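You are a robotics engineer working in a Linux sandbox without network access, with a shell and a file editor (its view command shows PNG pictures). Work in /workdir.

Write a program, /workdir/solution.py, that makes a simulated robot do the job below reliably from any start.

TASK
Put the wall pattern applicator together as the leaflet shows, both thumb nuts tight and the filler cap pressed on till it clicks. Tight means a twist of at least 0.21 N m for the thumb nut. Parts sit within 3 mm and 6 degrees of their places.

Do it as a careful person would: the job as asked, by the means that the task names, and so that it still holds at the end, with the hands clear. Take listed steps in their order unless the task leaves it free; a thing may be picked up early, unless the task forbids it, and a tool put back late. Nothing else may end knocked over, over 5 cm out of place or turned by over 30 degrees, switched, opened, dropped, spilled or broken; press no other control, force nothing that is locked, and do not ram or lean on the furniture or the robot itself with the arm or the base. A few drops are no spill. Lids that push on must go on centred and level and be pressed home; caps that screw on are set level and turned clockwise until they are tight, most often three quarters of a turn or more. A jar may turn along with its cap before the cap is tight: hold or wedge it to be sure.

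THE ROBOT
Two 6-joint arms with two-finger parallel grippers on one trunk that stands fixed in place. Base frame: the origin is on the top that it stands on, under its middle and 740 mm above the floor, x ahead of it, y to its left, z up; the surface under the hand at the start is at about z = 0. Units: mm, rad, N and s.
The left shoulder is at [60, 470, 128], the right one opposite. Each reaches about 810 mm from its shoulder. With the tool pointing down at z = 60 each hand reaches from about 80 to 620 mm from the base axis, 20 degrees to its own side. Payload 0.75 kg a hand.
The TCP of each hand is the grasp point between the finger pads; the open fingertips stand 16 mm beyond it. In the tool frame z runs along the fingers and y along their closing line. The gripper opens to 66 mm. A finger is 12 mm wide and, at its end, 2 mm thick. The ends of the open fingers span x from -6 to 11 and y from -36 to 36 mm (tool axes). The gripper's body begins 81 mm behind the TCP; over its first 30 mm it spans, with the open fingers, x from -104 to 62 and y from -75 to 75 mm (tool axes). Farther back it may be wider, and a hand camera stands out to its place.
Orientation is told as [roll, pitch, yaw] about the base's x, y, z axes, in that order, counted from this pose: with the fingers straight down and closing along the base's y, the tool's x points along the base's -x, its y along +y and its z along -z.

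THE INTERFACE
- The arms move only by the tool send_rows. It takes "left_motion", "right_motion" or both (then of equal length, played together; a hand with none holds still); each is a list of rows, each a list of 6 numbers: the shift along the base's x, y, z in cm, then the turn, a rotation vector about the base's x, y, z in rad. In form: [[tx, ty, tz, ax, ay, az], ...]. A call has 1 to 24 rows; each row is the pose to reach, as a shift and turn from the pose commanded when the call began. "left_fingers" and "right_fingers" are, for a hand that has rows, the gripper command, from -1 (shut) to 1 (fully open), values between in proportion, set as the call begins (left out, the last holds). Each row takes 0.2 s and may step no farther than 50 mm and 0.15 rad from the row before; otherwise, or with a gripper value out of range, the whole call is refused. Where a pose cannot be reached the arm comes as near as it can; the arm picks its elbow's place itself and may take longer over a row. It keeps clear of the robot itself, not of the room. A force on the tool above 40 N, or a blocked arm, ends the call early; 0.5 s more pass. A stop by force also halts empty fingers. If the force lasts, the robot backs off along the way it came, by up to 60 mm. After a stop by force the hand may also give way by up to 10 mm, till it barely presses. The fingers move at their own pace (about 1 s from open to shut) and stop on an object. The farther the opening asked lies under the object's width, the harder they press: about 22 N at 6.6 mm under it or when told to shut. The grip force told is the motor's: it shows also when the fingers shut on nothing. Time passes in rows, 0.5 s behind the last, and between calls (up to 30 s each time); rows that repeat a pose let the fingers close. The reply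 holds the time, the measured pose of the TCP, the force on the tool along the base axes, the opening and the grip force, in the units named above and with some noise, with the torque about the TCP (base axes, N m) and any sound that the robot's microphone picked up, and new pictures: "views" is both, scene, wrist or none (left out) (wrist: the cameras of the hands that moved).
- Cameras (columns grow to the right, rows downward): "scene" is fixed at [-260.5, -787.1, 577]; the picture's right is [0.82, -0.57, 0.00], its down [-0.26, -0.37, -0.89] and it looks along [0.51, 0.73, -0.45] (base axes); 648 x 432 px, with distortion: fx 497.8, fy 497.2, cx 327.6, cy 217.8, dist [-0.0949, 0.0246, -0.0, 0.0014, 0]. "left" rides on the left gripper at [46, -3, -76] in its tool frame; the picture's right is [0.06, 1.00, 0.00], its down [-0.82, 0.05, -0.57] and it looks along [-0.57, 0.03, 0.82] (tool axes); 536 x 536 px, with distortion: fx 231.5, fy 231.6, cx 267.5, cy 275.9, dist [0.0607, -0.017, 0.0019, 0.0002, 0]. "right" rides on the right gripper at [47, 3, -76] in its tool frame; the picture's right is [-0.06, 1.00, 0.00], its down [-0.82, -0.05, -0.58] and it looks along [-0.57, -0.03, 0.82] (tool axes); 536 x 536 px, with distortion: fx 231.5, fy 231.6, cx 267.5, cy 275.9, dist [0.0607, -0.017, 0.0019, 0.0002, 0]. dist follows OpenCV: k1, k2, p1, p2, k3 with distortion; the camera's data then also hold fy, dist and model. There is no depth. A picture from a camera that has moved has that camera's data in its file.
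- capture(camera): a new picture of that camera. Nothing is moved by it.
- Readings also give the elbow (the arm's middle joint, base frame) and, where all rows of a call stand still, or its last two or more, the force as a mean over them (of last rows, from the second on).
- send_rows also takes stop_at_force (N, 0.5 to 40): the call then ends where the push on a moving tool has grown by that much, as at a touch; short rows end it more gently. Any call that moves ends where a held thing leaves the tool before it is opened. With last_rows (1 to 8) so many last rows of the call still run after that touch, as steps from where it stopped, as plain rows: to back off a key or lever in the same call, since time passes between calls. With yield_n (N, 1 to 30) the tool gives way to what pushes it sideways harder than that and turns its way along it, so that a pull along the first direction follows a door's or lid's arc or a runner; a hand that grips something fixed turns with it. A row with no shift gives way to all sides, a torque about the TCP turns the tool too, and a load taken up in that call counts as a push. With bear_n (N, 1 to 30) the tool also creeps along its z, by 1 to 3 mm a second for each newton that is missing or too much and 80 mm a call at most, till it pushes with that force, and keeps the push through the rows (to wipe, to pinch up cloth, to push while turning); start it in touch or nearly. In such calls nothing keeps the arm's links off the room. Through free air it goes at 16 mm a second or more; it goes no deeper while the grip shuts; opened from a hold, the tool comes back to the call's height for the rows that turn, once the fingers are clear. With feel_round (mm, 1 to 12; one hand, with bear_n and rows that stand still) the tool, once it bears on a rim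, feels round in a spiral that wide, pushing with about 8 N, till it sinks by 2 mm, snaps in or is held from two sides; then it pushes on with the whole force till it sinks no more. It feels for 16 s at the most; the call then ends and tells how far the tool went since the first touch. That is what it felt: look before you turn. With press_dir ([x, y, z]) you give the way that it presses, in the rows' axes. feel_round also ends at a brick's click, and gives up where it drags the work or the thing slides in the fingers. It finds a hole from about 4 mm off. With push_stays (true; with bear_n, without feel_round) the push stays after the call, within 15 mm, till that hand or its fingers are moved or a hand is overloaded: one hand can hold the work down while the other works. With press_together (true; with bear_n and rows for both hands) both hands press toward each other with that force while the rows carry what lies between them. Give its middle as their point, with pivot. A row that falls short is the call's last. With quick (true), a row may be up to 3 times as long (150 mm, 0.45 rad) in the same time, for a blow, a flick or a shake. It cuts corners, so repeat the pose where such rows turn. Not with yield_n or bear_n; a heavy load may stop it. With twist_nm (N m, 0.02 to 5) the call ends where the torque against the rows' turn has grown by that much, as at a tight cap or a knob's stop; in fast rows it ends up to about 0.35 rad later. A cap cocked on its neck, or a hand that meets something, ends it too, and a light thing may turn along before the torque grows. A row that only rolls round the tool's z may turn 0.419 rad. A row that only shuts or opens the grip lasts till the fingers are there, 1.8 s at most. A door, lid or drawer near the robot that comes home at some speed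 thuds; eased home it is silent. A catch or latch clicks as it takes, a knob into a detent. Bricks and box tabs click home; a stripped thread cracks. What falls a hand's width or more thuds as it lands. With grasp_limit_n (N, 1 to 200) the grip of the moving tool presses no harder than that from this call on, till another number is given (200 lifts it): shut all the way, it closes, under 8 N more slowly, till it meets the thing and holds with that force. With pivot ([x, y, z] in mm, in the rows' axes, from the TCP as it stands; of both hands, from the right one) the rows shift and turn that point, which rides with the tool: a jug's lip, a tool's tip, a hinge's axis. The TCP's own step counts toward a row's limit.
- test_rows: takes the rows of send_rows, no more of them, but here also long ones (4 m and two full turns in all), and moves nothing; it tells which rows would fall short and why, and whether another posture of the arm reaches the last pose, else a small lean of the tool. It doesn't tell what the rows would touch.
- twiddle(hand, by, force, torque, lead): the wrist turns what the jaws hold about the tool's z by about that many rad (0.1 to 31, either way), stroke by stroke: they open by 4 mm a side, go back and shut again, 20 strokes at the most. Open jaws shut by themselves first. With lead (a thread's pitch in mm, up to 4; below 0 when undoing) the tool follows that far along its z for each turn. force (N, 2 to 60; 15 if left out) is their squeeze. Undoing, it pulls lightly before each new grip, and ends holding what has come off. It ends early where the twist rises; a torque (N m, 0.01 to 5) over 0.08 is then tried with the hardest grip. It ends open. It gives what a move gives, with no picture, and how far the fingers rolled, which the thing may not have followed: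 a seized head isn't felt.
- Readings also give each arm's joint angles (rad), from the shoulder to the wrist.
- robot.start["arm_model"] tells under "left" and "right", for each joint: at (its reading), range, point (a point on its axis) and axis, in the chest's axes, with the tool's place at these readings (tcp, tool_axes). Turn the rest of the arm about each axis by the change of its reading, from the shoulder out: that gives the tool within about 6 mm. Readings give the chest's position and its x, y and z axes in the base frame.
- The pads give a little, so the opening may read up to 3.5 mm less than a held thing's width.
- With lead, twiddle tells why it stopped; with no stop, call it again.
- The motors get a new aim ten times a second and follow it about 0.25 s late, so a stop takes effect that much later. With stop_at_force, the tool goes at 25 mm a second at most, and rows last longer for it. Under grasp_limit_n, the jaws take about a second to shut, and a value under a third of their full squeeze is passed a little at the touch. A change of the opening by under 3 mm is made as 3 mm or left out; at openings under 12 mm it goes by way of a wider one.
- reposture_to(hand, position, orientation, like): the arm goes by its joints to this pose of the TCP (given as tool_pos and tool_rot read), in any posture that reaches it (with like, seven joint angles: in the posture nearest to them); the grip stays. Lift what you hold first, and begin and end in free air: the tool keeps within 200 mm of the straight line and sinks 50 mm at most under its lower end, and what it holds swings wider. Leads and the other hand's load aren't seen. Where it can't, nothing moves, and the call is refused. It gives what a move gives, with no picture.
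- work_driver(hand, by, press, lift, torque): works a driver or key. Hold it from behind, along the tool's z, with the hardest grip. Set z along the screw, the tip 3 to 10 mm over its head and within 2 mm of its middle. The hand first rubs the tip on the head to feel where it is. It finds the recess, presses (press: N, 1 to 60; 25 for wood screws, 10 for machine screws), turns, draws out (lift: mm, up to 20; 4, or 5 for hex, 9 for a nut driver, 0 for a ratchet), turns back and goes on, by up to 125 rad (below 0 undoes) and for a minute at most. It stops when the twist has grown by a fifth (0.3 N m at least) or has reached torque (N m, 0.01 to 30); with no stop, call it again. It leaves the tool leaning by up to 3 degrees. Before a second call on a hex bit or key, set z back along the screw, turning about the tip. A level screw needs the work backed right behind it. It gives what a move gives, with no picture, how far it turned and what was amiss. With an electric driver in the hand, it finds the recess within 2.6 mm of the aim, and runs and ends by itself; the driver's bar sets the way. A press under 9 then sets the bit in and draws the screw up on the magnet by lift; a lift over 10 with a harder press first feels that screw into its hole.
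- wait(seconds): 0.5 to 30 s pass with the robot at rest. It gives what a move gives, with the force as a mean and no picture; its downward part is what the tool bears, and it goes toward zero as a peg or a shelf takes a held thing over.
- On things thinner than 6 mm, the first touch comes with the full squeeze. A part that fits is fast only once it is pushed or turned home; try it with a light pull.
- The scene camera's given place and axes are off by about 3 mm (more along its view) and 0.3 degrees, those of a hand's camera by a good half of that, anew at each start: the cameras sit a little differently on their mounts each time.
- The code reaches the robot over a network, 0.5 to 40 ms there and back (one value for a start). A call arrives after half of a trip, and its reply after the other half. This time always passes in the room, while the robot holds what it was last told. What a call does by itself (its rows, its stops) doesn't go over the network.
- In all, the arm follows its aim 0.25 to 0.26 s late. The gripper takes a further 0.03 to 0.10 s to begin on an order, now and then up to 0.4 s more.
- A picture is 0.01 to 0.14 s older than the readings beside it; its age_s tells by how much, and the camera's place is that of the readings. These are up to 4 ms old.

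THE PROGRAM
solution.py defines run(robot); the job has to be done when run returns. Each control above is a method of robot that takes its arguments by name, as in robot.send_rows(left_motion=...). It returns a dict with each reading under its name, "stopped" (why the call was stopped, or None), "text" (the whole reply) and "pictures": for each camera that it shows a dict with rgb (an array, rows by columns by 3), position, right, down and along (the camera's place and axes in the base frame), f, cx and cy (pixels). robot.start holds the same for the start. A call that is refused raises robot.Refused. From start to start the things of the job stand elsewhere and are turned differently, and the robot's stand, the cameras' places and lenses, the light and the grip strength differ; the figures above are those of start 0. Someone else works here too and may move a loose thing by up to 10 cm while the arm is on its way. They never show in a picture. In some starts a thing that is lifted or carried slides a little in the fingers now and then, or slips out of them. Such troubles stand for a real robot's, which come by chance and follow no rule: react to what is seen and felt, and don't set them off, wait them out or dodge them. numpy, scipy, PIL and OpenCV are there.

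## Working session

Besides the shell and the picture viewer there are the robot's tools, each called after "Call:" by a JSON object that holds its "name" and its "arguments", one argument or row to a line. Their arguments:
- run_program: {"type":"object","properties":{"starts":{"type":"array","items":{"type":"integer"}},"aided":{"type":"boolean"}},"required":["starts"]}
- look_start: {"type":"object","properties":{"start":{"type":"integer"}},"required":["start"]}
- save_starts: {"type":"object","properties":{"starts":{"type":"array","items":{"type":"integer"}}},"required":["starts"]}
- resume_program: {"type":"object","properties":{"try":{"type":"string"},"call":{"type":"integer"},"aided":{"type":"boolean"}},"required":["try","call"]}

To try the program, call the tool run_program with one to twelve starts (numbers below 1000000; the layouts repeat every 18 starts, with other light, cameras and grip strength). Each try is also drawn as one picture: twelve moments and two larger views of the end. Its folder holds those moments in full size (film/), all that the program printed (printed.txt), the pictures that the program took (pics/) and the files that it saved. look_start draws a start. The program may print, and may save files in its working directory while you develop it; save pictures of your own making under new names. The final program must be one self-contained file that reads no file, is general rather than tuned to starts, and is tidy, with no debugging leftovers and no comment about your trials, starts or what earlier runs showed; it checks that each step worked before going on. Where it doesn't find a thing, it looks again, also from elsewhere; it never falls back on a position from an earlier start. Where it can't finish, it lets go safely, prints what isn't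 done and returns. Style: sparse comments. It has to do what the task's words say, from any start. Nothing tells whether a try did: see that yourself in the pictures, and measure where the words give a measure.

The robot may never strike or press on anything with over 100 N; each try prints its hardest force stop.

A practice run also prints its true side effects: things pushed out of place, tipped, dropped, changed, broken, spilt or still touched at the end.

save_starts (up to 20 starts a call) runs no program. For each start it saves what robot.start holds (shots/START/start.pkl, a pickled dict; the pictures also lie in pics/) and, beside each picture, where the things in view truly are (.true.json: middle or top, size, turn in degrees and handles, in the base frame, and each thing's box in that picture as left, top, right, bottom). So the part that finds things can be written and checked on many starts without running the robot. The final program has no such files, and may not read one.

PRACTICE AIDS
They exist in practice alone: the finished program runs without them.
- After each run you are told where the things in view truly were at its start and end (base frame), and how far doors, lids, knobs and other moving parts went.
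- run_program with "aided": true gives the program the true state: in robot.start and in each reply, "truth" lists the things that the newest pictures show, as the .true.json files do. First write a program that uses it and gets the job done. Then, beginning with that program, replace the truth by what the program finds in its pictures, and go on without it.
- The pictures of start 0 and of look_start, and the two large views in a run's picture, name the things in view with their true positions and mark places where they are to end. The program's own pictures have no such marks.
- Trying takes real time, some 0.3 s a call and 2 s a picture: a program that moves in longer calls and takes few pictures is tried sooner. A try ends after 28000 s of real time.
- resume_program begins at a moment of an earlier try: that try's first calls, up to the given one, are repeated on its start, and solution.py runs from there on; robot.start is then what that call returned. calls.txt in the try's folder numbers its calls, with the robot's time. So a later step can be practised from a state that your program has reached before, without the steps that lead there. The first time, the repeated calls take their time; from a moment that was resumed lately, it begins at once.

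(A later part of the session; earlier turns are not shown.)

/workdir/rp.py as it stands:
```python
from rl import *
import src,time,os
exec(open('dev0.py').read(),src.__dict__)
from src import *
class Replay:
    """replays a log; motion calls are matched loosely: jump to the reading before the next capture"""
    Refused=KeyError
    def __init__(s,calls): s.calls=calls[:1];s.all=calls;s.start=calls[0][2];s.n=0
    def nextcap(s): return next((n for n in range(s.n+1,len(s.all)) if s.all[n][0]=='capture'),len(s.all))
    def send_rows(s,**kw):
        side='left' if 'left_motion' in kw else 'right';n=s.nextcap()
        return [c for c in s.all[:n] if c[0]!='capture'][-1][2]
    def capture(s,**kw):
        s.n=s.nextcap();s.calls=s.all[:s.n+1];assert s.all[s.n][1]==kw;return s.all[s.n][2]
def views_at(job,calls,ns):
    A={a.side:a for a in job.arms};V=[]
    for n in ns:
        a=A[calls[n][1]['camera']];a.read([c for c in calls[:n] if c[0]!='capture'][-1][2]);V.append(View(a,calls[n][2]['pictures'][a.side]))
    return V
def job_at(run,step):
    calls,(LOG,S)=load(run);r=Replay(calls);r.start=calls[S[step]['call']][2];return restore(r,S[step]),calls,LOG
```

```bash
cd /workdir && cat p/7_job2.py
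```

```text
    # ---- handling

    def sight(self, arm, part, tool):
        """Measures the part from two places on the way down to it."""
        sides = ((50, 30), (50, -30), (50, 0)) if part.kind.long else ((0, 60), (0, -60), (50, 0), (-50, 0))
        aside = [shift(z=65) @ tool @ shift(x, y, -back) for back in (15, 60) for x, y in (*sides, (0, 0))]
        above = [shift(z=z) @ tool @ shift(z=-back) for z, back in ((35, 0), (30, 15), (50, 0), (50, 30))]
        self.goal, views = (arm, tool), []
        for poses, least in (aside, 15), (above, 6):
            for M in [M for M in poses if arm.solve(M) is not None and room(M, 66, self.things()) > least][:3]:
                with suppress(Trouble):
                    self.travel(arm, M, opening=66)
                    views.append(arm.look())
                    break
        if not views:
            raise Trouble("there is no room for the hand")
        found = measure(part, views, self.blinds(part))
        last = fit(part.shape, found.pose, views[-1:], [0.5] * 3 + [0.01] * 3, (1.5,), self.blinds(part))
        trace_log("pick", part, views[-1], found, log(inv(part.pose) @ found.pose))
        trace_log("last", last.score, last.count, found.pose[:3, 3], truth_near(apply(found.pose, part.shape.middle)))
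        if found.score < 0.5 or last.score < 0.4:
            self.doubt(part)
            raise Trouble("it is not where it was")
        part.pose = found.pose

    def doubt(self, part):
        part.known = False
        self.letdowns.append((part.kind, part.pose[:3, 3]))

    def pick(self, arm, part, hold, offered=False):
        tool, things, table = part.pose @ hold.pose, self.things(part), table_under(part, part.pose)
        self.goal, way = (arm, tool), way_out(tool)
        openings = [44] if offered else [min(66, hold.width + more) for more in (16, 12, 8)]
        opening = max(openings, key=lambda width: min(4, round(room(tool, width, things, table), 1)))
        above = (apply(part.pose, part.shape.cloud) @ way).max() - apply(tool, TIPS) @ way
        above = 22 if offered else min(above, 24) + 3 if opening < hold.width + 16 else 12
        arm.grip(opening)
        self.travel(arm, shift(*max(28, above + 8) * way) @ tool)
        arm.line(shift(*(above + 5) * way) @ tool, 10)
        miss = arm.align(shift(*above * way) @ tool, PADS, 0.8)
        edgewise = hold.width > 40 and part.kind is WIPER  # the thin blade is caught only with the tips on the table
        arm.slide(-(above + miss @ way + 6 * edgewise) * way)
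        if edgewise:
            arm.relax()
        for k in range(0 if edgewise else 3):
            lag = (apply(arm.tool(), PADS) - apply(tool, PADS)) @ way
            if k == 2 and lag > 4:
                raise Trouble("the fingers do not get down to it")
            if k < 2 and lag > 1.2:
                arm.slide(-min(lag, 4) * way)
        arm.grip(0)
        trace_log("gripped", arm.width, arm.squeeze, log(inv(tool) @ arm.tool()), arm.force)
        if not hold.width - 4 < arm.width < hold.width + 2:
            arm.grip(opening)
            raise Trouble("the grip missed")
        slip = log(shift(*-PADS) @ inv(arm.tool()) @ tool @ shift(*PADS)) * [1, 0, not edgewise, 0, 1, 0]
        arm.load, arm.hold, arm.origin = part, hold, part.pose
        arm.held = shift(*PADS) @ exp(slip) @ shift(*-PADS) @ inv(hold.pose)

    def see_load(self, arm, view):
        """Measures how the part sits in the fingers; it may have slid down a little."""
        part, across, up = arm.load, view.tool[:3, 1], way_out(view.tool)
        pads = shift(*apply(view.tool, (2, 0, 11)))
        pads[:3, :3] = np.c_[np.cross(across, up), across, up]
        options = dict(blinds=moved(FRAME.solids, self.frame), axes=pads)
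        guess = view.tool @ arm.held
        found = fit(part.shape, guess, [view], [0.4, 0.2, 0.4, 0.006, 0.015, 0.006], (3, 2, 1.5), **options)
        if found.score < 0.8 or part.kind.long:
            aside, swing = ((0,), 0.04) if part.kind.long else ((-2.5, 0, 2.5), 0.07)
            slides = [pads @ shift(x, 0, z) @ turn(k * swing * Y) @ inv(pads) @ guess
                      for x in aside for z in (2, 0, -2.5, -5) for k in (-1, 0, 1)]
            other = best_fit(part.shape, slides, [view], [0.3 * len(aside), 0.2, 1.5, 0.006, 0.04, 0.006], **options)
            trace_log("slide?", part, view, other, log(inv(pads) @ other.pose @ inv(guess) @ pads))
            if other.score > found.score + 0.1 and other.count > 0.9 * found.count:
                found = other
        trace_log("load", part, view, found, log(inv(pads) @ found.pose @ inv(guess) @ pads))
        arm.held = inv(view.tool) @ found.pose
        part.pose = found.pose

    def see_frame(self, view):
        found = fit(FRAME, self.frame, [view], [1.5, 1.5, 1.5, 0.004, 0.004, 0.004], blinds=self.blinds(),
                    axes=placed(np.eye(4), view.tool[:3, 3]))
        trace_log("frame", None, view, found, log(inv(view.tool) @ found.pose @ inv(self.frame) @ view.tool))
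        return found.pose

    def release(self, arm, gap):
        arm.load = None
        arm.grip(arm.hold.width + gap)
        arm.withdraw(30)

    def let_down(self, arm, ground):
        """Lowers the load until something bears it, at that level or below, and lets go."""
        part = arm.load
        for _ in range(100):
            before = part.pose[2, 3]
            arm.slide(-2.5 * Z)
            bottom = apply(part.pose, part.shape.cloud)[:, 2].min()
            if bottom < -7 or before - part.pose[2, 3] < 1.2 and (bottom < ground or arm.force[2] > 14):
                break
        trace_log("put", bottom, arm.force)
        arm.relax()
        self.release(arm, 12)

    def put_down(self, arm, pose):
        part = arm.load
        self.goal = arm, pose @ inv(arm.held)
        self.travel(arm, shift(z=20) @ pose @ inv(arm.held))
        self.see_load(arm, arm.look())
        arm.line(shift(z=8) @ pose @ inv(arm.held), 10)
        self.let_down(arm, apply(pose, part.shape.cloud)[:, 2].min() + 4)
        part.pose = placed(pose, (*part.pose[:2, 3], pose[2, 3]))

    def hand_over(self, giver, pose, taker, hold):
        part = giver.load
        self.goal = giver, pose @ inv(giver.held)
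        self.travel(giver, pose @ inv(giver.held))
        self.see_load(giver, giver.look())
        tool = part.pose @ hold.pose
        self.goal = taker, tool
        self.travel(taker, tool @ shift(30, 0, -90), opening=66)
        views = [taker.look()]
        taker.line(tool @ shift(z=-35))
        views.append(taker.look())
        guesses = [part.pose @ shift(x, y, z) for x, y, z in itertools.product((-4, 0, 4), (-4, 0, 4), (-2, 2))]
        found = best_fit(part.shape, guesses, views, [4, 4, 2, 0.03, 0.1, 0.03], axes=part.pose @ shift(z=30),
                         blinds=moved(finger_solids(giver.width), giver.tool()))
        trace_log("offered", part, views[-1], found, log(inv(part.pose) @ found.pose))
        trace_log("true", part.middle, truth_near(part.middle))
        if found.score > 0.5:
            part.pose = found.pose
        self.pick(taker, part, hold, offered=True)
        giver.load = taker.origin = None
        giver.grip(66)
        giver.withdraw(60, -giver.tool()[:3, 2])
        taker.withdraw(30)

    def fetch(self, part, seat):
        """Takes the part in a grip that suits its seat; returns the arm and the seat as turned for that grip."""
        puts = self.moves(part.kind.grips, [self.frame @ seat @ twin for twin in part.kind.twins])
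        sighted, relays = None, 0
        for _ in range(14):
            if not part.known:
                self.seek(part)
            move, put = self.plan(part, puts, relays)
            if move is None and sighted:
                self.doubt(part)
                raise Trouble("there is no way to hold it")
            arm, tool = (move.arm, part.pose @ move.hold.pose) if move else self.overlook(part)
            trace_log("plan", part.kind.name, move is put, arm.side, tool[2, :3], *([move.cost, move.end[:3, 3], move.end[2, :3]] if move else []))
            distance, angle = apart(sighted[1], tool) if sighted and sighted[0] is arm else (np.inf, 0)
            if distance > 25 or angle > 0.6:
                self.sight(arm, part, tool)
                sighted = arm, tool
                continue
            self.pick(arm, part, move.hold)
            arm.withdraw(25)
            if put is None:
                self.put_down(arm, move.end)
                sighted, relays = None, relays + 1
                continue
            if put is not move:
                self.hand_over(arm, move.end, put.arm, put.hold)
            return put.arm, inv(self.frame) @ put.end
        raise Trouble("there is no way to bring it")

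    # ---- putting parts in

    def line_up(self, arm, seat):
        """Brings the load above its seat and returns that seat as seen from there."""
        height = arm.load.kind.entry
        self.goal = arm, self.frame @ seat @ inv(arm.held)
        self.travel(arm, shift(z=height + 14) @ self.frame @ seat @ inv(arm.held))
        view = arm.look()
        self.see_load(arm, view)
        goal = self.see_frame(view) @ seat
        arm.line(shift(z=height + 7) @ goal @ inv(arm.held), 10)
        return goal

    def insert(self, arm, seat):
        """Gets the load started in its seat and returns where that seat is."""
        part, entry = arm.load, arm.load.kind.entry

        def entered():
            trace_log("entered", log(inv(goal) @ part.pose) * [1, 1, 1, 57, 57, 57], arm.force)
            return part.pose[2, 3] - goal[2, 3] < entry - 2.8

        for k, offset in enumerate([(0, 0), (0, 0), (1.3, 0), (-1.3, 0), (0, 1.3), (0, -1.3)]):
            if k % 3 == 0:
                goal = self.line_up(arm, seat)
            miss = arm.align(shift(*offset, entry + 2.5) @ goal @ inv(arm.held), arm.held[:3, 3],
                             angle=min(0.02, 0.5 / part.shape.radius))
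            trace_log("aligned", miss, log(inv(goal) @ part.pose)[3:] / DEG)
            arm.slide(-(7.5 + miss[2]) * Z)
            if entered():
                return goal
            arm.slide(-3 * Z)
            if entered():
                return goal
            if part.kind in (WIPER, BAR) or k in (2, 5):
                arm.send([arm.command] * 2, bear_n=6, feel_round=4, press_dir=[0, 0, -1])
                trace_log("felt", log(inv(goal) @ part.pose) * [1, 1, 1, 57, 57, 57], arm.force, say(arm))
                if entered():
                    return goal
            arm.line(shift(z=entry + 7) @ goal @ inv(arm.held), 10)
        raise Trouble("it does not go in")

    def rub(self, arm, goal, sway):
        """Moves the load to and fro along its length, so that an end that rests on the frame drops in."""
        start = shift(z=-2) @ goal @ inv(arm.held)
        path = [arm.solve(shift(*k * sway / 3 * goal[:3, 1]) @ start, 0.07)
                for k in (0, 1, 2, 3, 3, 1, -1, -2, -3, -3, -1, 0, 0)]
        arm.follow([arm.q if q is None else q for q in path])
        trace_log("rubbed", log(inv(goal) @ arm.load.pose) * [1, 1, 1, 57, 57, 57], arm.force)

    def sink(self, arm, goal):
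        part = arm.load

        def height():
            return part.pose[2, 3] - goal[2, 3] - part.kind.loose

        arm.slide(-max(0, height()) * Z)
        trace_log("sunk", log(inv(goal) @ part.pose) * [1, 1, 1, 57, 57, 57], arm.force)
        if part.kind in ROLLERS:
            self.rub(arm, goal, 3)
        for _ in range(2):
            if height() > 1.5:
                arm.slide(-3 * Z)
                trace_log("more", log(inv(goal) @ part.pose) * [1, 1, 1, 57, 57, 57], arm.force)
        if height() > 2.5 and part.kind in (*ROLLERS, WIPER):
            self.rub(arm, goal, 7)
        arm.relax()

    def screw_down(self, arm, seat, goal):
        """Runs the nut down its stud stroke by stroke, then tightens it."""
        nut, width, way = arm.load, arm.hold.width, SIDE[arm.side]
        arm.slide(-5 * Z)
        arm.load, nut.pose, turned, torque, met = None, goal, 0, 0.32, False
        for _ in range(20):
            start = arm.q[5]
            if met:
                torque, met = max(0.24, torque - 0.02), False
                tight = arm.tighten(torque)
                trace_log("tight", torque, say(arm), apply(inv(goal) @ arm.tool(), TIPS), truth_near(nut.middle))
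                if tight:
                    return
            else:
                try:
                    arm.roll(2.7 - way * start, 0.4 if turned < 27 else 0.23, twist_nm=0.12)
                except Trouble:
                    met, nut.fast = True, turned > 6
            turned += abs(arm.q[5] - start)
            trace_log("stroke", turned, apply(inv(goal) @ arm.tool(), TIPS), arm.width, met, arm.stopped)
            if met or turned < 6:
                arm.relax()
            arm.grip(width + 12)
            arm.roll((-1.0 if met else -2.7) - way * arm.q[5], 0.4)
            if met or norm(apply(inv(goal) @ arm.tool(), TIPS)[:2]) > 2:
                self.regrip(arm, goal)
            arm.grip(0)
            if arm.width < width - 4:
                self.release(arm, 12)
                self.locate(arm, nut, seat)
                self.regrip(arm, goal)
                arm.grip(0)
        raise Trouble("the nut does not get tight")

    def regrip(self, arm, goal):
        """Sets the open fingers upright round the nut."""
        upright = placed(turn(np.cross(arm.tool()[:3, 2], -Z)) @ arm.tool(), goal[:3, 3] + 24 * Z)
        if apart(arm.tool(), upright)[0] > 6:
            arm.line(shift(z=25) @ placed(upright, (*arm.tool()[:2, 3], upright[2, 3])), 10)
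            arm.line(shift(z=20) @ upright, 10)
            arm.line(shift(z=4) @ upright, 10)
        arm.align(upright, PADS, 0.7)

    def press_home(self, arm, cap, seat):
        """Presses on the middle of the cap with the shut fingertips until it clicks."""
        clicks = arm.clicks
        for _ in range(4):
            self.locate(arm, cap, seat)
            top = apply(cap.pose, (0, 0, 16))
            ways = [placed(outward(heading(arm, top), tilt * DEG), top) @ shift(*-FINGER[1]) for tilt in (15, 25, 35)]
            tool = next((M for M in ways if (cost := strain(arm, M)) is not None and cost < 2), ways[-1])
            self.travel(arm, shift(z=20) @ tool, opening=0)
            arm.align(shift(z=5) @ tool, FINGER[1])
            with suppress(Trouble):
                arm.slide(-7 * Z)
                while arm.clicks == clicks and arm.force[2] < 37 and apply(arm.tool(), FINGER[1])[2] > top[2] - 9:
                    arm.play([arm.aim() + arm.spring(FINGER[1], -4 * Z)] * 3)
                    trace_log("press", apply(arm.tool(), FINGER[1]) - top, arm.force, say(arm))
            cap.fast = arm.clicks > clicks
            arm.relax()
            arm.withdraw(35)
            arm.grip(66)
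            if cap.fast:
                return
        raise Trouble("the cap does not click")

    def locate(self, arm, part, seat, within=12.0):
        """Looks, if need be from several sides, whether the part is at its seat; returns how far above it."""
        start, views = arm.tool(), []
        blinds = moved(FRAME.solids, self.frame) + self.blinds(part)
        for aside in 0, 45, -45:
            if aside:
                with suppress(Trouble):
                    self.travel(arm, shift(z=30) @ start @ shift(30 * part.kind.long, aside), opening=66)
            views.append(arm.look())
            if not aside:
                goal = self.see_frame(views[0]) @ seat
            found = best_fit(part.shape, [shift(z=z) @ goal for z in (0, 3, 6, 9)], views,
                             [0.6, 0.6, 4, 0.03, 0.03, 0.02], blinds=blinds)
            height = found.pose[2, 3] - goal[2, 3]
            trace_log("seen", part, views[-1], found, log(inv(goal) @ found.pose))
            if found.score > 0.5 and -4 < height < within and (aside or part.kind is not WIPER):
                break
        trace_log("truth", truth_near(apply(goal, part.shape.middle)))
        part.pose = found.pose
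        if found.score < 0.45:
            part.known = part.fast = False
            raise Trouble("it is not at its place")
        return height

    def seat(self, part, seat):
        arm, seat = self.fetch(part, seat)
        goal = self.insert(arm, seat)
        if part.kind is NUT:
            self.screw_down(arm, seat, goal)
        else:
            self.sink(arm, goal)
        self.release(arm, 6)
        if part.kind is CAP:
            self.press_home(arm, part, seat)
        if self.locate(arm, part, seat, 3.5) > 3.5:
            raise Trouble("it is not all the way down")
        part.pose, part.seated = self.frame @ seat, True

    def mount(self, kind, seat):
        """Puts a part of that kind into the seat, trying again after a mishap."""
        point, self.snags = apply(self.frame @ seat, (0, 0, 0)), []
        for attempt in range(8):
            loose = [part for part in self.parts if part.kind is kind and not part.seated]
            part = min(loose, key=lambda part: (part.known, norm(part.middle - point) if part.known else 0))
            self.daring = min(4, max(0, attempt - 1))
            try:
                return self.seat(part, seat)
            except Trouble as trouble:
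                trace_log("TROUBLE", kind.name, trouble)
                if attempt == 7 or part.fast:
                    raise
                self.snags.append(self.goal)
                self.empty_hands()

    def empty_hands(self):
        """Backs the hands out and sets down what they hold."""
        for arm in sorted(self.arms, key=lambda arm: arm.load is not None):
            with suppress(Trouble):
                if not arm.parked:
                    arm.relax()
                    if not arm.load:
                        arm.grip(min(66, arm.width + 8))
                    if self.gap(arm, arm.tool(), self.things(arm.load)) < 15:
                        arm.withdraw(35)
            if arm.load:
                self.set_aside(arm)

    def set_aside(self, arm):
        """Sets the load down on free table, else where it came from, else right below."""
        part = arm.load
        rest = max(part.kind.rests, key=lambda M: -(M @ inv(arm.held))[2, 2] + 0.3 * M[2, 2])
        free, back = self.places(part, rest), [] if arm.origin is None else [arm.origin]
        for poses in (back, free) if part.kind in ROLLERS else (free, back):
            for move in self.some(part, (move for move in self.moves([arm.hold], poses) if move.arm is arm), 2):
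                with suppress(Trouble):
                    if arm.load:
                        self.put_down(arm, move.end)
        if arm.load:
            with suppress(Trouble):
                self.let_down(arm, 4)
            with suppress(Trouble):
                if arm.load:
                    self.release(arm, 12)
            part.known = False
```

```bash
cd /workdir && cat p/0_base.py p/1_arm.py
```

```text
"""Assembles the wall pattern applicator with two arms and their wrist cameras.

Lengths are in mm, angles in rad, poses are 4x4 matrices in the base frame.
"""
import copy
import itertools
import math
import re
from collections import namedtuple
from contextlib import suppress
from functools import cached_property

import cv2
import numpy as np
from scipy.optimize import least_squares
from scipy.spatial import ConvexHull, KDTree
from scipy.spatial.transform import Rotation

X, Y, Z = np.eye(3)
DEG = math.pi / 180
norm = np.linalg.norm


class Trouble(Exception):
    """A step did not work out."""


# ---------------------------------------------------------------- poses

def shift(x=0.0, y=0.0, z=0.0):
    M = np.eye(4)
    M[:3, 3] = x, y, z
    return M


def turn(vector):
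    M = np.eye(4)
    M[:3, :3] = cv2.Rodrigues(np.array(vector, float))[0]
    return M


def exp(d):
    M = turn(d[3:])
    M[:3, 3] = d[:3]
    return M


def log(M):
    return np.r_[M[:3, 3], Rotation.from_matrix(M[:3, :3]).as_rotvec()]


def inv(M):
    N = np.eye(4)
    N[:3, :3] = M[:3, :3].T
    N[:3, 3] = -M[:3, 3] @ M[:3, :3]
    return N


def apply(M, points):
    return np.asarray(points, float) @ M[:3, :3].T + M[:3, 3]


def placed(M, point):
    """The orientation of M at another point."""
    N = M.copy()
    N[:3, 3] = point
    return N


def apart(A, B):
    """Distance and angle between two poses."""
    cos = (np.sum(A[:3, :3] * B[:3, :3]) - 1) / 2
    return norm(A[:3, 3] - B[:3, 3]), math.acos(min(1, max(-1, cos)))


DOWN = turn(math.pi * Y)


# ---------------------------------------------------------------- kinematics

SIDE = {"left": -1, "right": 1}
UPPER, FORE, HAND = math.hypot(59.5, 300), 300.0, 199.8
CRANK = math.atan2(59.5, 300)
LOW = np.array([-3.0, -1.75, 0.33, -2.9, 0.25, -2.97])
HIGH = np.array([3.0, 1.2, 3.03, 2.9, 2.15, 2.97])
STIFFNESS = np.array([43, 265, 190, 78, 37, 10.4])  # N m per rad


def shoulder(side):
    return np.array([60.0, -470.0 * SIDE[side], 128.0])


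def forward(side, q):
    s = SIDE[side]
    return (shift(*shoulder(side)) @ turn(s * q[0] * Z) @ turn(q[1] * Y) @ shift(59.5, 0, 300)
            @ turn(q[2] * Y) @ shift(z=FORE) @ turn(s * q[3] * Z) @ turn(q[4] * Y)
            @ turn(s * q[5] * Z) @ shift(z=HAND))


def inverse(side, M):
    s = SIDE[side]
    x, y, z = M[:3, 3] - HAND * M[:3, 2] - shoulder(side)
    cos = (x * x + y * y + z * z - UPPER ** 2 - FORE ** 2) / (2 * UPPER * FORE)
    if abs(cos) > 1:
        return None
    bend, waist = math.acos(cos), math.atan2(y, x)
    lift = math.atan2(math.hypot(x, y), z) - math.atan2(FORE * math.sin(bend), UPPER + FORE * cos)
    ca, sa, cb, sb = math.cos(waist), math.sin(waist), math.cos(lift + bend), math.sin(lift + bend)
    W = np.array([[ca * cb, sa * cb, -sb], [-sa, ca, 0], [ca * sb, sa * sb, cb]]) @ M[:3, :3]
    return np.array([s * waist, lift - CRANK, bend + CRANK, s * math.atan2(W[1, 2], W[0, 2]),
                     math.acos(min(1, max(-1, W[2, 2]))), s * math.atan2(W[2, 1], -W[2, 0])])


def levers(q):
    """How far the upper arm, the forearm and the hand each reach out."""
    pitch = q[1] + q[2]
    return np.array([UPPER * math.sin(q[1] + CRANK), FORE * math.sin(pitch),
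                     HAND * (math.sin(pitch) * math.cos(q[4]) + math.cos(pitch) * math.cos(q[3]) * math.sin(q[4]))])


def sag(q):
    """How far each joint's aim has to lead it to bear the arm's weight."""
    upper, fore, hand = levers(q)
    return -1e-5 * np.array([0, 6.4 * upper + 2.9 * fore + 1.1 * hand, 3.6 * fore + 1.7 * hand, 0, 3.3 * hand, 0])


def friction(q):
    """Half of each joint's dead band; it grows with the load on the joint."""
    upper, fore, _ = levers(q)
    return 1e-3 * np.array([5.2, 1.5 + 0.023 * max(upper + fore, 150), 1.3 + 0.026 * max(fore, 120), 2.5, 2.0, 3.0])


# ---------------------------------------------------------------- one arm

HOP = [(9, 2), (16, 6), (16, 6), (11, 3), (7, 0), (3, 0), (1, 0), (0, 0), (0, 0), (0, 0)]


def way_out(tool):
    """The most upward direction that runs along the pads."""
    way = Z - tool[2, 1] * tool[:3, 1] - 0.01 * tool[:3, 2]
    return way / norm(way)


class Arm:
    """Moves one arm by its true, calibrated tool pose, making up for the joints' friction."""

    def __init__(self, robot, side):
        self.robot, self.side, self.clicks = robot, side, 0
        self.read(robot.start)
        self.command = placed(DOWN, forward(side, self.q + sag(self.q))[:3, 3])
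        self.checks = 2  # how many moves have borne out the commanded pose
        self.fix = np.zeros(15)  # joint offsets, base shift, flange error
        self.sightings = []
        self.mount = inv(self.reading) @ camera_pose(robot.start["pictures"][side])
        self.load = self.hold = None  # the part in the fingers and how it was taken
        self.held = self.origin = None  # its pose in the tool's axes and where it came from
        self.parked = False

    def read(self, reply):
        side = self.side
        M = shift(*reply[side + "_tool_pos"])
        M[:3, :3] = Rotation.from_euler("xyz", reply[side + "_tool_rot"]).as_matrix()
        self.reading = M @ DOWN
        self.q = np.delete(reply[side + "_joint angles"], 2)
        finer = inverse(side, self.reading)
        if finer is not None and np.abs(finer - self.q).max() < 0.01:
            self.q = finer
        self.width = reply[side + "_gripper_width"]
        self.squeeze = reply[side + "_gripper_force"]
        self.force = np.array(reply[side + "_contact_force"])
        self.stopped, self.text = reply["stopped"], reply["text"]
        self.clicks += bool(re.search("heard:.*(snap|click)", self.text))

    def tool(self, q=None, fix=None):
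        q = self.q if q is None else q
        fix = self.fix if fix is None else fix
        return shift(*fix[6:9]) @ forward(self.side, q + fix[:6]) @ exp(fix[9:])

    def solve(self, M, slack=0.0):
        """Joint readings that put the tool at M, or None."""
        q = inverse(self.side, shift(*-self.fix[6:9]) @ M @ inv(exp(self.fix[9:])))
        if q is None:
            return None
        q -= self.fix[:6]
        return q if (q > LOW - slack).all() and (q < HIGH + slack).all() else None

    def aim(self):
        aim = inverse(self.side, self.command)
        return self.q + sag(self.q) if aim is None else aim

    def send(self, poses, opening=None, **options):
        start, self.command = self.command, poses[-1]
        options[self.side + "_motion"] = [[float(v) for v in (*(M - start)[:3, 3] / 10, *log(M @ inv(start))[3:])]
                                          for M in poses]
        if opening is not None:
            options[self.side + "_fingers"] = float(np.clip(opening / 33 - 1, -1, 1))
        try:
            self.read(self.robot.send_rows(**options))
        except self.robot.Refused as refusal:
            self.command = start
            raise Trouble(str(refusal)) from None
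        short = self.stopped or "out of reach" in self.text
        if short or "feel_round" in options:
            self.rebase()
        if self.load:
            self.load.pose = self.tool() @ self.held
            if self.width < self.hold.width - 5 or "left the tool" in str(self.stopped):
                self.load.known, self.load = False, None
                raise Trouble("it slipped out of the fingers")
        if short and "feel_round" not in options:
            raise Trouble(self.stopped or "the arm fell short")

    def rebase(self):
        """Takes note that the robot now holds the arm where it is."""
        self.command, self.checks = forward(self.side, self.q + sag(self.q)), 1

    def play(self, aims, **options):
        """Sends the joints' aims as rows, with more rows between those that lie too far apart."""
        last, poses = self.aim(), []
        for aim in aims:
            distance, angle = apart(poses[-1] if poses else self.command, forward(self.side, aim))
            n = 1 + int(max(distance / 46, angle / 0.138))
            poses += [forward(self.side, last + (aim - last) * (k + 1) / n) for k in range(n)]
            last = aim
        for k in range(0, len(poses), 24):
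            self.send(poses[k:k + 24], **options)

    def relax(self, **options):
        self.play([self.q + sag(self.q)], **options)

    def follow(self, path, **options):
        """Runs through joint vectors, one a row, each joint's aim leading it by its friction."""
        start = mark = self.q
        way, aims = np.zeros(6), []
        lead = np.clip(self.aim() - start - sag(start), -friction(start), friction(start))
        for q in path:
            moving = np.abs(q - mark) > 2e-4
            way = np.where(moving, np.sign(q - mark), way)
            mark = np.where(moving, q, mark)
            lead = np.where(moving, way * friction(q), lead)
            aims.append(q + sag(q) + lead)
        self.play(aims, **options)
        slid = (way * (self.q - start) > 3e-4) | (np.abs(np.array(path) - start).max(0) > 0.02)
        self.checks += slid.sum() / 6
        self.command = forward(self.side, aims[-1] + slid * (self.q - path[-1]) / min(max(self.checks, 1), 6))

    def paced(self, way, step):
        """Samples way(0..1) into rows of at most step mm that ease out at the end."""
        ts = np.linspace(0, 1, 13)
        poses = [self.tool(way(t)) for t in ts]
        gaps = [apart(a, b) for a, b in zip(poses, poses[1:])]
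        run = np.r_[0, np.cumsum([max(d / step, a / 0.1) + 1e-9 for d, a in gaps])]
        ease = min(0.7, run[-1] / 2)
        marks = np.linspace(0, run[-1] - ease, math.ceil(run[-1] - ease) + 1)[1:]
        return [way(t) for t in np.interp([*marks, run[-1] - 0.3 * ease, run[-1], run[-1]], run, ts)]

    def straight(self, start, goal, step=30):
        twist = log(goal @ inv(start))[3:]

        def way(t):
            q = self.solve(placed(turn(t * twist) @ start, (1 - t) * start[:3, 3] + t * goal[:3, 3]), 0.07)
            if q is None:
                raise Trouble("out of reach")
            return q
        return self.paced(way, step)

    def line(self, goal, step=30, **options):
        self.follow(self.straight(self.tool(), goal, step), **options)

    def arc(self, start, goal):
        return self.paced(lambda t: start + t * (goal - start), 36)

    def swing(self, q, **options):
        self.follow(self.arc(self.q, q), **options)

    def step(self, shifts, twist=(0, 0, 0), **options):
        """Rows as plain shifts of the commanded pose."""
        turned = placed(turn(twist) @ self.command, self.command[:3, 3])
        self.send([shift(*move) @ turned for move in shifts], **options)

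    def slide(self, move, **options):
        n = min(20, 1 + int(norm(move) / 2.5))
        self.step([move * min(1, (k + 1) / n) for k in range(n + 2)], **options)

    def align(self, goal, at=(0, 0, 0), within=0.5, angle=0.02, tries=6):
        """Corrects the pose by hops that always end the same way, which leaves the joints' friction the same."""
        side = turn(heading(self, goal[:3, 3]) * Z)[:3, 1]
        for k in range(tries):
            tool = self.tool()
            twist = log(goal @ inv(tool))[3:]
            miss = apply(goal, at) - apply(tool, at)
            if k and norm(miss * [1, 1, 0.3]) < within + 0.08 * k and (norm(twist) < angle or k > 3):
                break
            twist *= norm(twist) > 0.8 * angle and k in (1, 3)
            move = (0.7 if k > 1 else 1) * miss - np.cross(twist, tool[:3, :3] @ at) + 3 * (k == 0) * Z
            self.step([move + up * Z + aside * side for up, aside in HOP], twist)
        return apply(self.tool(), at) - apply(goal, at)

    def withdraw(self, distance, way=None, **options):
        way = way_out(self.tool()) if way is None else way
        self.line(shift(*distance * way) @ self.tool(), 12, **options)

    def roll(self, angle, pace, **options):
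        """Turns about the tool's axis, clockwise as seen from the wrist for a positive angle."""
        n = max(1, math.ceil(abs(angle) / pace))
        self.send([self.command @ turn(angle * (k + 1) / n * Z) for k in range(n)], **options)

    def tighten(self, torque):
        """Twists what the fingers hold clockwise; tells whether it took that torque. The fingers end open."""
        self.read(self.robot.twiddle(hand=self.side, by=1.2, force=60, torque=torque, lead=1.0))
        self.rebase()
        return "rose to the torque" in self.text

    def spring(self, at, force):
        """The change of the joints' aims that makes this point of the tool push with that force."""
        point = apply(self.tool(), at)
        return np.array([(apply(self.tool(self.q + 1e-4 * e), at) - point) @ force * 10 for e in np.eye(6)]) / STIFFNESS

    def grip(self, opening, **options):
        self.send([self.command], opening, **options)

    def look(self):
        return View(self, self.robot.capture(camera=self.side)["pictures"][self.side])
```

```bash
cd /workdir && cat p/3_parts.py p/5_plan.py p/8_run.py
```

```text
# ---------------------------------------------------------------- the kit

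TOP = 56  # the frame's top above the table
RAIL = 107  # pockets and studs lie this far to each side
STUD, PIN, SLOT, NECK = -26, 26, 86, (120, -50)


def frame_shape():
    shape = Shape(4)
    for s in -1, 1:
        shape.box((-88, s * 96, 0), (140, s * 118, TOP))
        shape.line((-88, s * 118, TOP), (140, s * 118, TOP))
        shape.line((-88, s * 96, TOP), (83, s * 96, TOP))
        shape.line((-88, s * 96, TOP), (-88, s * 118, TOP))
        for x in -88, 140:
            shape.line((x, s * 118, 28), (x, s * 118, TOP))
        for x in -52, 0, 52:
            shape.rectangle(x - 10.4, x + 10.4, s * RAIL - 7.4, s * RAIL + 7.4, TOP, 2)
        for x in SLOT - 2, SLOT + 2:
            shape.line((x, s * 96, TOP), (x, s * RAIL, TOP), 2)
        shape.line((SLOT - 2, s * RAIL, TOP), (SLOT + 2, s * RAIL, TOP), 2)
        shape.barrel((STUD, s * RAIL, TOP), 3, 34)
        shape.barrel((PIN, s * RAIL, TOP), 3, 28)
    shape.box((96, -96, 0), (140, 96, TOP))
    shape.line((96, -96, TOP), (96, 96, TOP))
    shape.line((140, -118, TOP), (140, 118, TOP))
    shape.box((-88, -96, 0), (-83, 96, 42))
    for x in -88, -83:
        shape.line((x, -96, 42), (x, 96, 42))
    shape.barrel((*NECK, TOP), 10, 8, 3)
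    for radius in 10, 6.5:
        shape.circle((*NECK, TOP + 8), radius, 24)
    shape.barrel((140, 0, 40), 15, 94, axis=0)
    return shape


def block_shape():
    shape = Shape(1.6)
    half = [(10, 0), (10, 26), (7.3, 26), (4.3, 22), (4.3, 12.5)]
    profile = half + [(-x, z) for x, z in half[::-1]]
    for y in -7, 7:
        shape.outline([(x, y, z) for x, z in profile])
    for x, z in profile:
        if z != 22:
            shape.line((x, -7, z), (x, 7, z))
    shape.box((-10, -7, 0), (10, 7, 12.5))
    for s in -1, 1:
        shape.box((s * 10, -7, 0), (s * 4.3, 7, 22))
        shape.box((s * 10, -7, 0), (s * 7.3, 7, 26))
    return shape


def roller_shape():
    shape = Shape(4)
    shape.barrel((0, -74.5, 0), 25, 149, 20, axis=1)
    for s in -1, 1:
        shape.circle((0, s * 74.5, 0), 25, 40, axis=1)
        shape.barrel((0, s * 84.75 - 10.25, 0), 9.7, 20.5, 8, axis=1)
        shape.circle((0, s * 95, 0), 9.7, 20, axis=1)
        shape.barrel((0, s * 105.5 - 10.5, 0), 4, 21, 6, axis=1)
    return shape


def wiper_shape():
    shape = Shape(5)
    shape.box((-1.5, -106, 0), (1.5, 106, 33), drawn=True)
    shape.box((-6, -69, 33), (6, 69, 45), drawn=True)
    return shape


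def stand_shape():
    shape = Shape(4)
    shape.box((-118, -14, 0), (118, 14, 20), drawn=True)
    return shape


def bar_shape():
    shape = Shape(3)
    shape.box((-68, -10, 0), (68, 10, 10), drawn=True)
    for x, z in itertools.product((STUD, PIN), (0, 10)):
        shape.circle((x, 0, z), 3.5, 16)
    return shape


def nut_shape():
    shape = Shape(2)
    shape.barrel((0, 0, 6), 14.1, 10, 4)
    shape.barrel((0, 0, 0), 7, 6)
    for z, radius, n in (6, 14.1, 30), (16, 14.1, 30), (16, 3, 14), (0, 3, 14), (0, 7, 20):
        shape.circle((0, 0, z), radius, n)
    return shape


def cap_shape():
    shape = Shape(2)
    shape.barrel((0, 0, 0), 13.8, 15, 5)
    shape.barrel((0, 0, 0), 12.8, 16)
    for z, radius in (0, 10.3), (0, 13.8), (15.6, 13.2):
        shape.circle((0, 0, z), radius, 30)
    return shape


FRAME = frame_shape()


# ---------------------------------------------------------------- parts and ways to hold them

Hold = namedtuple("Hold", "pose width cost")
Patch = namedtuple("Patch", "tint length width level")
HALVES = [np.eye(4), turn(math.pi * Z)]
ROUND = [turn(a * DEG * Z) for a in range(0, 360, 30)]
UPRIGHT = (-54, -47, *range(-40, 41, 10), 47, 54)
AROUND, DIAMETERS = range(-180, 180, 10), range(0, 180, 15)


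def holds(centre, width, spins, reach, tilts=UPRIGHT, leans=(0,), ahead=2.0, cost=0.0):
    """Tool poses in a part's axes; the fingertips pass the centre by reach."""
    return [Hold(shift(*centre) @ turn(lean * DEG * Y) @ turn((spin + flip) * DEG * Z) @ DOWN @ turn(tilt * DEG * Y)
                 @ shift(-ahead, 0, reach - 16.6), width, cost)
            for lean in leans for spin in spins for flip in (0, 180) for tilt in tilts]


class Kind:
    """A sort of thing: how it looks from above, how it can lie, how it is held to go in and otherwise."""

    def __init__(self, name, shape, patch, turns=((0, 0, 0),), lifts=(0,), twins=HALVES, grips=(), others=(),
                 entry=0, loose=1):
        self.name, self.shape, self.patch, self.lifts, self.twins = name, shape, patch, lifts, twins
        self.grips, self.holds = list(grips), [*grips, *others]
        self.entry, self.loose = entry, loose  # it enters its seat so far and is let go so far above it
        self.long = patch.length > patch.width
        extent = np.ptp(shape.cloud, axis=0)
        self.lengthwise = turn((extent[1] > 2 * extent[0]) * math.pi / 2 * Z)
        self.rests = [self.settled(turn(np.multiply(angles, DEG)) @ self.lengthwise) for angles in turns]
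        self.steady = [rest for rest, angles in zip(self.rests, turns) if sum(angles) % 90 == 0]

    def settled(self, M):
        """The pose of this orientation that rests on the table at the origin."""
        return shift(*-apply(M, self.shape.middle)[:2], -apply(M, self.shape.cloud)[:, 2].min()) @ M

    @cached_property
    def stances(self):
        """The poses to try at a patch of its tint."""
        poses = []
        for rest, yaw in itertools.product(self.rests, (-2, 0, 2, 178, 180, 182) if self.long else range(0, 360, 10)):
            M = turn(yaw * DEG * Z) @ rest
            if all(apart(M @ twin, other)[1] > 0.01 for twin in self.twins for other in poses):
                poses.append(M)
        return poses


def roller(name, tint):
    return Kind(name, roller_shape(), Patch(tint, 149, 48, 35), lifts=(15, 0), entry=14, loose=2,
                grips=holds((0, 0, 0), 50, [90], 3, leans=(-27, -20, 0, 20, 27)))


BLOCK = Kind("bearing block", block_shape(), Patch("pale", 20, 20, 14),
             [(0, 0, 0), (90, 0, 0), (0, 90, 0), (180, 0, 0)], entry=12, loose=3, grips=holds((0, 0, 13), 14, [0], 3),
             others=holds((0, 0, 10), 14, [0], 3, AROUND, cost=1) + holds((0, 0, 12), 20, [90], 2, AROUND, cost=1.5))
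SPONGE, PATTERN, SCOOP = ROLLERS = [roller("sponge roller", "yellow"), roller("pattern roller", "red"),
                                    roller("scoop roller", "blue")]
WIPER = Kind("wiper", wiper_shape(), Patch("pale", 212, 33, 5), [(0, 0, 0), (82, 0, 0), (180, 0, 0)], entry=15.5,
             grips=[hold for y in (0, -25, 25) for hold in holds((0, y, 39), 12, [90], 5, cost=abs(y) / 40)],
             others=[hold for y in (-35, 35) for s in (-1, 1)
                     for hold in holds((-1.5 * s, y, 22.5), 45.5, [90], 4.4, [0], [82 * s], cost=1)])
BAR = Kind("keeper bar", bar_shape(), Patch("pale", 136, 20, 10), [(0, 0, 0), (25, 0, 0), (90, 0, 0)], (0, 8), entry=20,
           grips=holds((0, 0, 7), 20, [0], 5) + holds((0, 0, 7), 20, [0], 2, cost=1.5))
NUT = Kind("thumb nut", nut_shape(), Patch("yellow", 28, 28, 14), [(0, 0, 0), (40, 0, 0), (90, 0, 0), (180, 0, 0)],
           twins=ROUND, entry=10, grips=holds((0, 0, 10), 28, DIAMETERS, 6, [0], ahead=0),
           others=holds((0, 0, 10), 28, DIAMETERS, 5) + holds((0, 0, 9), 28, DIAMETERS, 2, AROUND, cost=1.5))
CAP = Kind("filler cap", cap_shape(), Patch("orange", 28, 28, 14), [(0, 0, 0), (90, 0, 0), (180, 0, 0)],
           twins=ROUND, entry=8, loose=2, grips=holds((0, 0, 10), 28, DIAMETERS, 5),
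           others=holds((0, 0, 8), 28, DIAMETERS, 2, AROUND, cost=1.5))
STAND = Kind("wiper stand", stand_shape(), Patch("wood", 236, 28, 14))


class Part:
    def __init__(self, kind, pose=None):
        self.kind, self.shape, self.pose = kind, kind.shape, pose
        self.known, self.seated, self.fast = pose is not None, False, False

    @property
    def middle(self):
        return apply(self.pose, self.shape.middle)

    def meets(self, other):
        points = apply(inv(other.pose) @ self.pose, np.r_[self.shape.cloud, [self.shape.middle]])
        return norm(self.middle - other.middle) < 14 or clearance(other.shape.solids, points) < -4.5


def surroundings():
    """The leaflet that leans beyond the frame's handle, and the jig, in the frame's axes."""
    shape = Shape(1)
    for k in range(9):
        shape.box((215 + 22 * k, 22, 0), (237 + 22 * k, 458, 30 * k + 35), grain=20)
    shape.box((-100, -130, 0), (152, 130, 24), grain=8)
    return shape


def body():
    """The robot's trunk and the feet of its arms."""
    shape = Shape(1)
    shape.barrel((0, 0, 0), 52, 40)
    shape.barrel((0, 0, 0), 28, 400)
    for side, (z, radius, height) in itertools.product(SIDE, ((0, 109, 25), (30, 119, 57), (0, 63, 170))):
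        shape.barrel((*shoulder(side)[:2], z), radius, height)
    return shape


def hand():
    shape = Shape(1)
    for box in *PALM, ((-16, -45, -25), (17, 45, 17)), ((-27, -55, -75), (25, 55, -25)):
        shape.box(*box, grain=12)
    return shape


SURROUNDINGS, BODY, OTHER_HAND = surroundings(), body(), hand()
FINGER_POINTS = np.array([FINGER[a] + t * (FINGER[b] - FINGER[a]) for t in np.linspace(0, 1, 9)
                          for a, b in ((0, 1), (2, 3), (2, 4), (3, 5), (0, 6), (1, 7))])


def room(tool, opening, things, table=0.0):
    """The hand's least distance from the things and from a table at that level."""
    fingers = FINGER_POINTS + opening / 2 * Y
    points = apply(tool, np.r_[fingers, fingers * [1, -1, 1], PALM_CORNERS])
    least = points[:, 2].min() - table
    solids, wrist = finger_solids(opening) + PALM_SOLIDS, apply(tool, -100 * Z)
    for shape, M in things:
        if norm(apply(M, shape.middle) - wrist) < shape.radius + 175:
            cloud = apply(inv(tool) @ M, shape.cloud)
            cloud = cloud[(np.abs(cloud[:, :2]) < 125).all(1) & (cloud[:, 2] < 36)]
            if len(cloud):
                least = min(least, clearance(solids, cloud), clearance(shape.solids, apply(inv(M), points)))
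    return least


def passable(tool, opening, things, table, least):
    return all(room(shift(*up * way_out(tool)) @ tool, opening, things, table) > least for up in (0, 12, 30))


def table_under(part, pose):
    """The lowest level that the fingers may come to at this part; they may brush the table beside a long one."""
    return min(0, apply(pose, part.shape.cloud)[:, 2].min()) - 3 * part.kind.long


def strain(arm, tool):
    """How awkward it is for the arm to work at this pose; None where it cannot."""
    low = arm.solve(tool, -0.04)
    if low is None or arm.solve(shift(z=30) @ tool, -0.02) is None:
        return None
    margin = np.minimum(low - LOW, HIGH - low)
    return ((0.12 / (margin + 0.05)).clip(0.25).sum() - 1.5 + (low[5] / 2.5) ** 2 + 8 * max(0, 1.0 - low[2]) ** 2
            + 3.5 * (1 + tool[2, 2]))


def run(robot):
    job, done = Job(robot), 0
    try:
        job.prepare()
        for kind, seat in STEPS:
            job.mount(kind, seat)
            done += 1
    except Trouble as trouble:
        print(f"Stopped: {trouble}. Not done:", ", ".join(kind.name for kind, _ in STEPS[done:]))
        job.empty_hands()
    for arm in job.arms:
        if job.frame is not None:
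            with suppress(Trouble):
                job.park(arm)
```

```bash
cd /workdir && cat dev0.py dev1.py mock.py t6.py
```

```text
import pickle, traceback
np.set_printoptions(precision=2, suppress=True, linewidth=170)
class Tap:
    """records every call"""
    def __init__(s, robot):
        s.r = robot; s.start = robot.start; s.Refused = robot.Refused; s.calls = [('start', {}, s.strip(robot.start))]
    def strip(s, d):
        d = dict(d)
        if d.get('pictures'): d['pictures'] = {k: {**v, 'rgb': cv2.imencode('.png', v['rgb'])[1]} for k, v in d['pictures'].items()}
        return d
    def __getattr__(s, name):
        def f(**kw):
            r = getattr(s.r, name)(**kw); s.calls.append((name, kw, s.strip(r)))
            if (r.get('t') or 0) > LIMIT[0]: raise RuntimeError('dev time limit')
            return r
        return f
LIMIT = [1700]; LOG = []; TAP = [None]; TXT = []; SNAPS = {}
def trace_log(tag, *a):
    n = len(TAP[0].calls) - 1 if TAP[0] else 0
    if len(a) > 2 and isinstance(a[1], View):
        part, v, f = a[:3]
        LOG.append((n, tag, part.kind.name if part else 'frame', v.arm.side, v.tool, v.pose, v.width, f.pose))
        a = (part.kind.name if part else '', 'score %.2f/%d' % (f.score, f.count), *[x * [1, 1, 1, 57.3, 57.3, 57.3] for x in a[3:]])
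    TXT.append(' '.join([str(n), tag] + [('%.2f' % x if isinstance(x, float) else str(x)) for x in a]))
KINDS = {'bearing block': BLOCK, 'keeper bar': BAR, 'paint wiper': WIPER, 'thumb nut': NUT, 'filler cap': CAP, 'pattern roller': PATTERN, 'sponge roller': SPONGE, 'scoop roller': SCOOP}
def say(arm): return [l for l in arm.text.split('\n') if not l.startswith(('left_', 'right_', 'chest', 'left j', 'right j', 't:'))]
def truth_near(point):
    T = [c[2]['truth'] for c in TAP[0].calls if 'truth' in c[2]][-32:] if TAP[0] else []
    for some in T[::-1]:
        t = min(some, key=lambda t: norm(np.array(t['centre']) - point), default=None)
        if t and norm(np.array(t['centre']) - point) < 25: return '%s %s yaw %s tilt %s' % (t['name'], t['centre'], t['yaw'], t['tilt'])
def snapshot(job):
    return dict(frame=job.frame.tolist(), parts=[(None if p.pose is None else p.pose.tolist(), p.known, p.seated) for p in job.parts],
                arms=[dict(fix=a.fix.tolist(), mount=a.mount.tolist(), command=a.command.tolist(), parked=a.parked) for a in job.arms],
                clutter=[c.cloud.astype(int).tolist() for c in job.clutter])
def restore(robot, S):
    job = Job.__new__(Job); job.frame = np.array(S['frame']); job.arms = []; job.letdowns = []; job.snags = []; job.goal = (None, None); job.clutter = []; job.daring = 0
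    job.parts = [Part(kind) for kind, _ in STEPS] + [Part(STAND)]
    for p, (M, known, seated) in zip(job.parts, S['parts']): p.pose, p.known, p.seated = None if M is None else np.array(M), known, seated
    for c in S['clutter']:
        if c: job.clutter.append(Shape(1)); job.clutter[-1].cloud = np.array(c, float)
    for side, A in zip(SIDE, S['arms']):
        a = Arm.__new__(Arm); a.robot, a.side, a.clicks, a.origin = robot, side, 0, None; a.read(robot.start); a.checks = 2; a.sightings = []; a.load = a.hold = a.held = None
        a.fix, a.mount, a.command, a.parked = np.array(A['fix']), np.array(A['mount']), np.array(A['command']), A['parked']; job.arms.append(a)
    return job
_mount = Job.mount
def mount(job, kind, seat):
    C = TAP[0].calls; n = max(k for k, c in enumerate(C) if c[0] not in ('capture', 'test_rows')); step = next(k for k, s in enumerate(STEPS) if s[1] is seat)
    SNAPS[step] = dict(snapshot(job), call=n, step=step); trace_log('STEP', step, kind.name, 't', C[n][2]['t'])
    return _mount(job, kind, seat)
Job.mount = mount
def logged(main):
    def run(robot):
        robot = TAP[0] = Tap(robot)
        try: main(robot)
        except Exception: trace_log('CRASH', traceback.format_exc())
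        finally: open('log.txt', 'w').write('\n'.join(TXT) + '\n'); pickle.dump((robot.calls, (LOG, SNAPS)), open('log.pkl', 'wb'))
    return run
run = logged(run)
def main(robot):
    job = Job(robot); job.prepare()
    for kind, seat in STEPS:
        try: job.mount(kind, seat)
        except Trouble as e: print('FAILED', kind.name, e); trace_log('FAILED', kind.name, e); job.empty_hands()
    for arm in job.arms: job.park(arm)
run = logged(main)
"""ideal robot: python3 mock.py <layout start> [-v]"""
from rp import *
import sys,glob
class Mock:
    class Refused(Exception): pass
    def __init__(s,last):
        s.start=dict(last);s.r=dict(last);s.calls=[('start',{},s.r)];s.rows=0;s.worst={};s.r['stopped']=None;s.r['t']=0;s.tag=''
    def bind(s,job): s.job=job;s.cmd={a.side:a.command.copy() for a in job.arms};s.nut=0
    def send_rows(s,**kw):
        side='left' if 'left_motion' in kw else 'right';rows=kw[side+'_motion'];arm=[a for a in s.job.arms if a.side==side][0]
        assert 1<=len(rows)<=24,len(rows)
        r=s.r=dict(s.r);r['text']='';r['stopped']=None;c0=prev=s.cmd[side];q=arm.q
        for row in rows:
            M=placed(turn(row[3:])@c0,c0[:3,3]+10*np.array(row[:3]));d,a=apart(prev,M)
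            pure=d<1e-6 and norm(log(inv(prev)@M)[3:5])<1e-2
            if d>50 or a>(.419 if pure else .15): raise s.Refused('row too long %.1f %.3f'%(d,a))
            prev=M;aim=inverse(side,M)
            if aim is None: r['text']='out of reach';prev=forward(side,q+sag(q));break
            aim[5]+=2*math.pi*round((q[5]-aim[5])/2/math.pi)
            e=aim-q-sag(q);q=q+np.sign(e)*np.maximum(abs(e)-friction(q),0)
            things=[t for t in s.job.things(arm.load,s.part)]+[(OTHER_HAND,o.tool()) for o in s.job.arms if o is not arm]
            if s.check:
                g=room(arm.tool(q),r[side+'_gripper_width'],things);k=s.tag
                if g<s.worst.get(k,(1,))[0]: s.worst[k]=(round(g,1),side,arm.tool(q)[:3,3].round(),sys._getframe(4).f_code.co_name,sys._getframe(5).f_code.co_name)
        if 'twist_nm' in kw:
            s.nut+=1
            if s.nut%3==0: r['stopped']='the torque grew'
        s.cmd[side]=prev if not r['stopped'] else forward(side,q+sag(q));s.rows+=len(rows);r['t']+=.2*len(rows)+.5
        M=forward(side,q);r[side+'_tool_pos']=M[:3,3];r[side+'_tool_rot']=Rotation.from_matrix((M@inv(DOWN))[:3,:3]).as_euler('xyz');r[side+'_joint angles']=np.insert(q,2,0)
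        if side+'_fingers' in kw:
            w=(kw[side+'_fingers']+1)*33
            if w==0 and sys._getframe(2).f_code.co_name=='grip': w=s.width-1
            r[side+'_gripper_width']=w
        s.calls.append(('send_rows',kw,r));return r
class FV:
    def __init__(s,arm): s.tool=arm.tool()
Arm.look=lambda arm:FV(arm)
src.measure=lambda part,views,blinds:Fit(part.pose,1,100,None)
src.best_fit=lambda shape,guesses,*a,**k:Fit(guesses[len(guesses)//2],1,100,None)
Job.see_load=lambda *a:None
Job.see_frame=lambda job,v:job.frame
def locate(job,arm,part,seat,within=0): part.pose=job.frame@seat;return 0
Job.locate=locate
Arm.tighten=lambda *a:True
_sp=Arm.spring
def spring(arm,*a): arm.clicks+=1;return _sp(arm,*a)
Arm.spring=spring
src.fit=lambda shape,M,*a,**k:Fit(M,1,100,None)
_pick=Job.pick
def pick(job,arm,part,hold,**k): arm.robot.width=hold.width;arm.robot.part=part;return _pick(job,arm,part,hold,**k)
Job.pick=pick
def seek(job,part): print(*src.TXT[-6:],sep='\n');raise SystemExit('seek')
Job.seek=seek
def setup(n,check=True):
    S,last=pickle.load(open(glob.glob(f'v/stock_*{n}.pkl')[0],'rb'));r=Mock(last);job=restore(r,S);r.bind(job);src.TAP[0]=r;r.part=None;r.check=check;src.TXT.clear();return r,job
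if __name__=='__main__':
    n=sys.argv[1];r,job=setup(n);t0=time.time();out=[]
    for k,(kind,seat) in enumerate(STEPS):
        r.tag=k;m=len(src.TXT);t=time.time()
        try: job.mount(kind,seat)
        except Trouble as e: out.append(f'\n  FAIL {k} {kind.name} {e}');continue
        L=src.TXT[m:];P=[l.split() for l in L if ' plan ' in l]
        out.append('%d:%s%s'%(k,''.join(('L' if 'left' in p else 'R') if 'True' in p else ('l' if 'left' in p else 'r') for p in P),'(%ds)'%(time.time()-t) if time.time()-t>8 else ''))
        out+=['\n  '+l+'\n' for l in L if 'TROUBLE' in l][:2]
    print(n,'sim %ds cpu %ds'%(r.r['t'],time.time()-t0),*out,{k:v for k,v in r.worst.items() if v[0]<0 and v[3] not in ('put_down','let_down') and k not in (9,14) and v[0]<-1})
    if '-v' in sys.argv: print('\n'.join(l for l in src.TXT if ' plan ' in l or 'STEP' in l or 'TROU' in l))
from mock import *
def at(n,step):
    r,job=setup(n)
    for k in range(step):
        part=[p for p in job.parts if p.kind is STEPS[k][0] and not p.seated][0];part.pose=job.frame@STEPS[k][1];part.seated=True
    kind,seat=STEPS[step];part=[p for p in job.parts if p.kind is kind and not p.seated][0]
    puts=job.moves(part.kind.grips,[job.frame@seat@t for t in part.kind.twins]);return r,job,part,job.takes(part),puts
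if __name__=='__main__':
  for n,step in (107,8),(106,14),(103,9),(109,9):
    r,job,part,takes,puts=at(n,step)
    T=job.some(part,takes,999);P=job.some(part,puts,999,True)
    print(n,part.kind.name,part.middle,len(takes),len(T),len(puts),len(P))
    for m in T[:3]+P[:4]: print('   ',m.arm.side,round(m.cost,2),(m.end@m.hold.pose)[:3,2],(m.end@m.hold.pose)[:3,3],m.hold.width)
    if not T:
      for m in takes[:4]: print('   X',m.arm.side,round(m.cost,2),(m.end@m.hold.pose)[:3,2],(m.end@m.hold.pose)[:3,3],m.hold.width,room(m.end@m.hold.pose,m.hold.width+8,[]),room(m.end@m.hold.pose,m.hold.width+8,job.things(part)))
```

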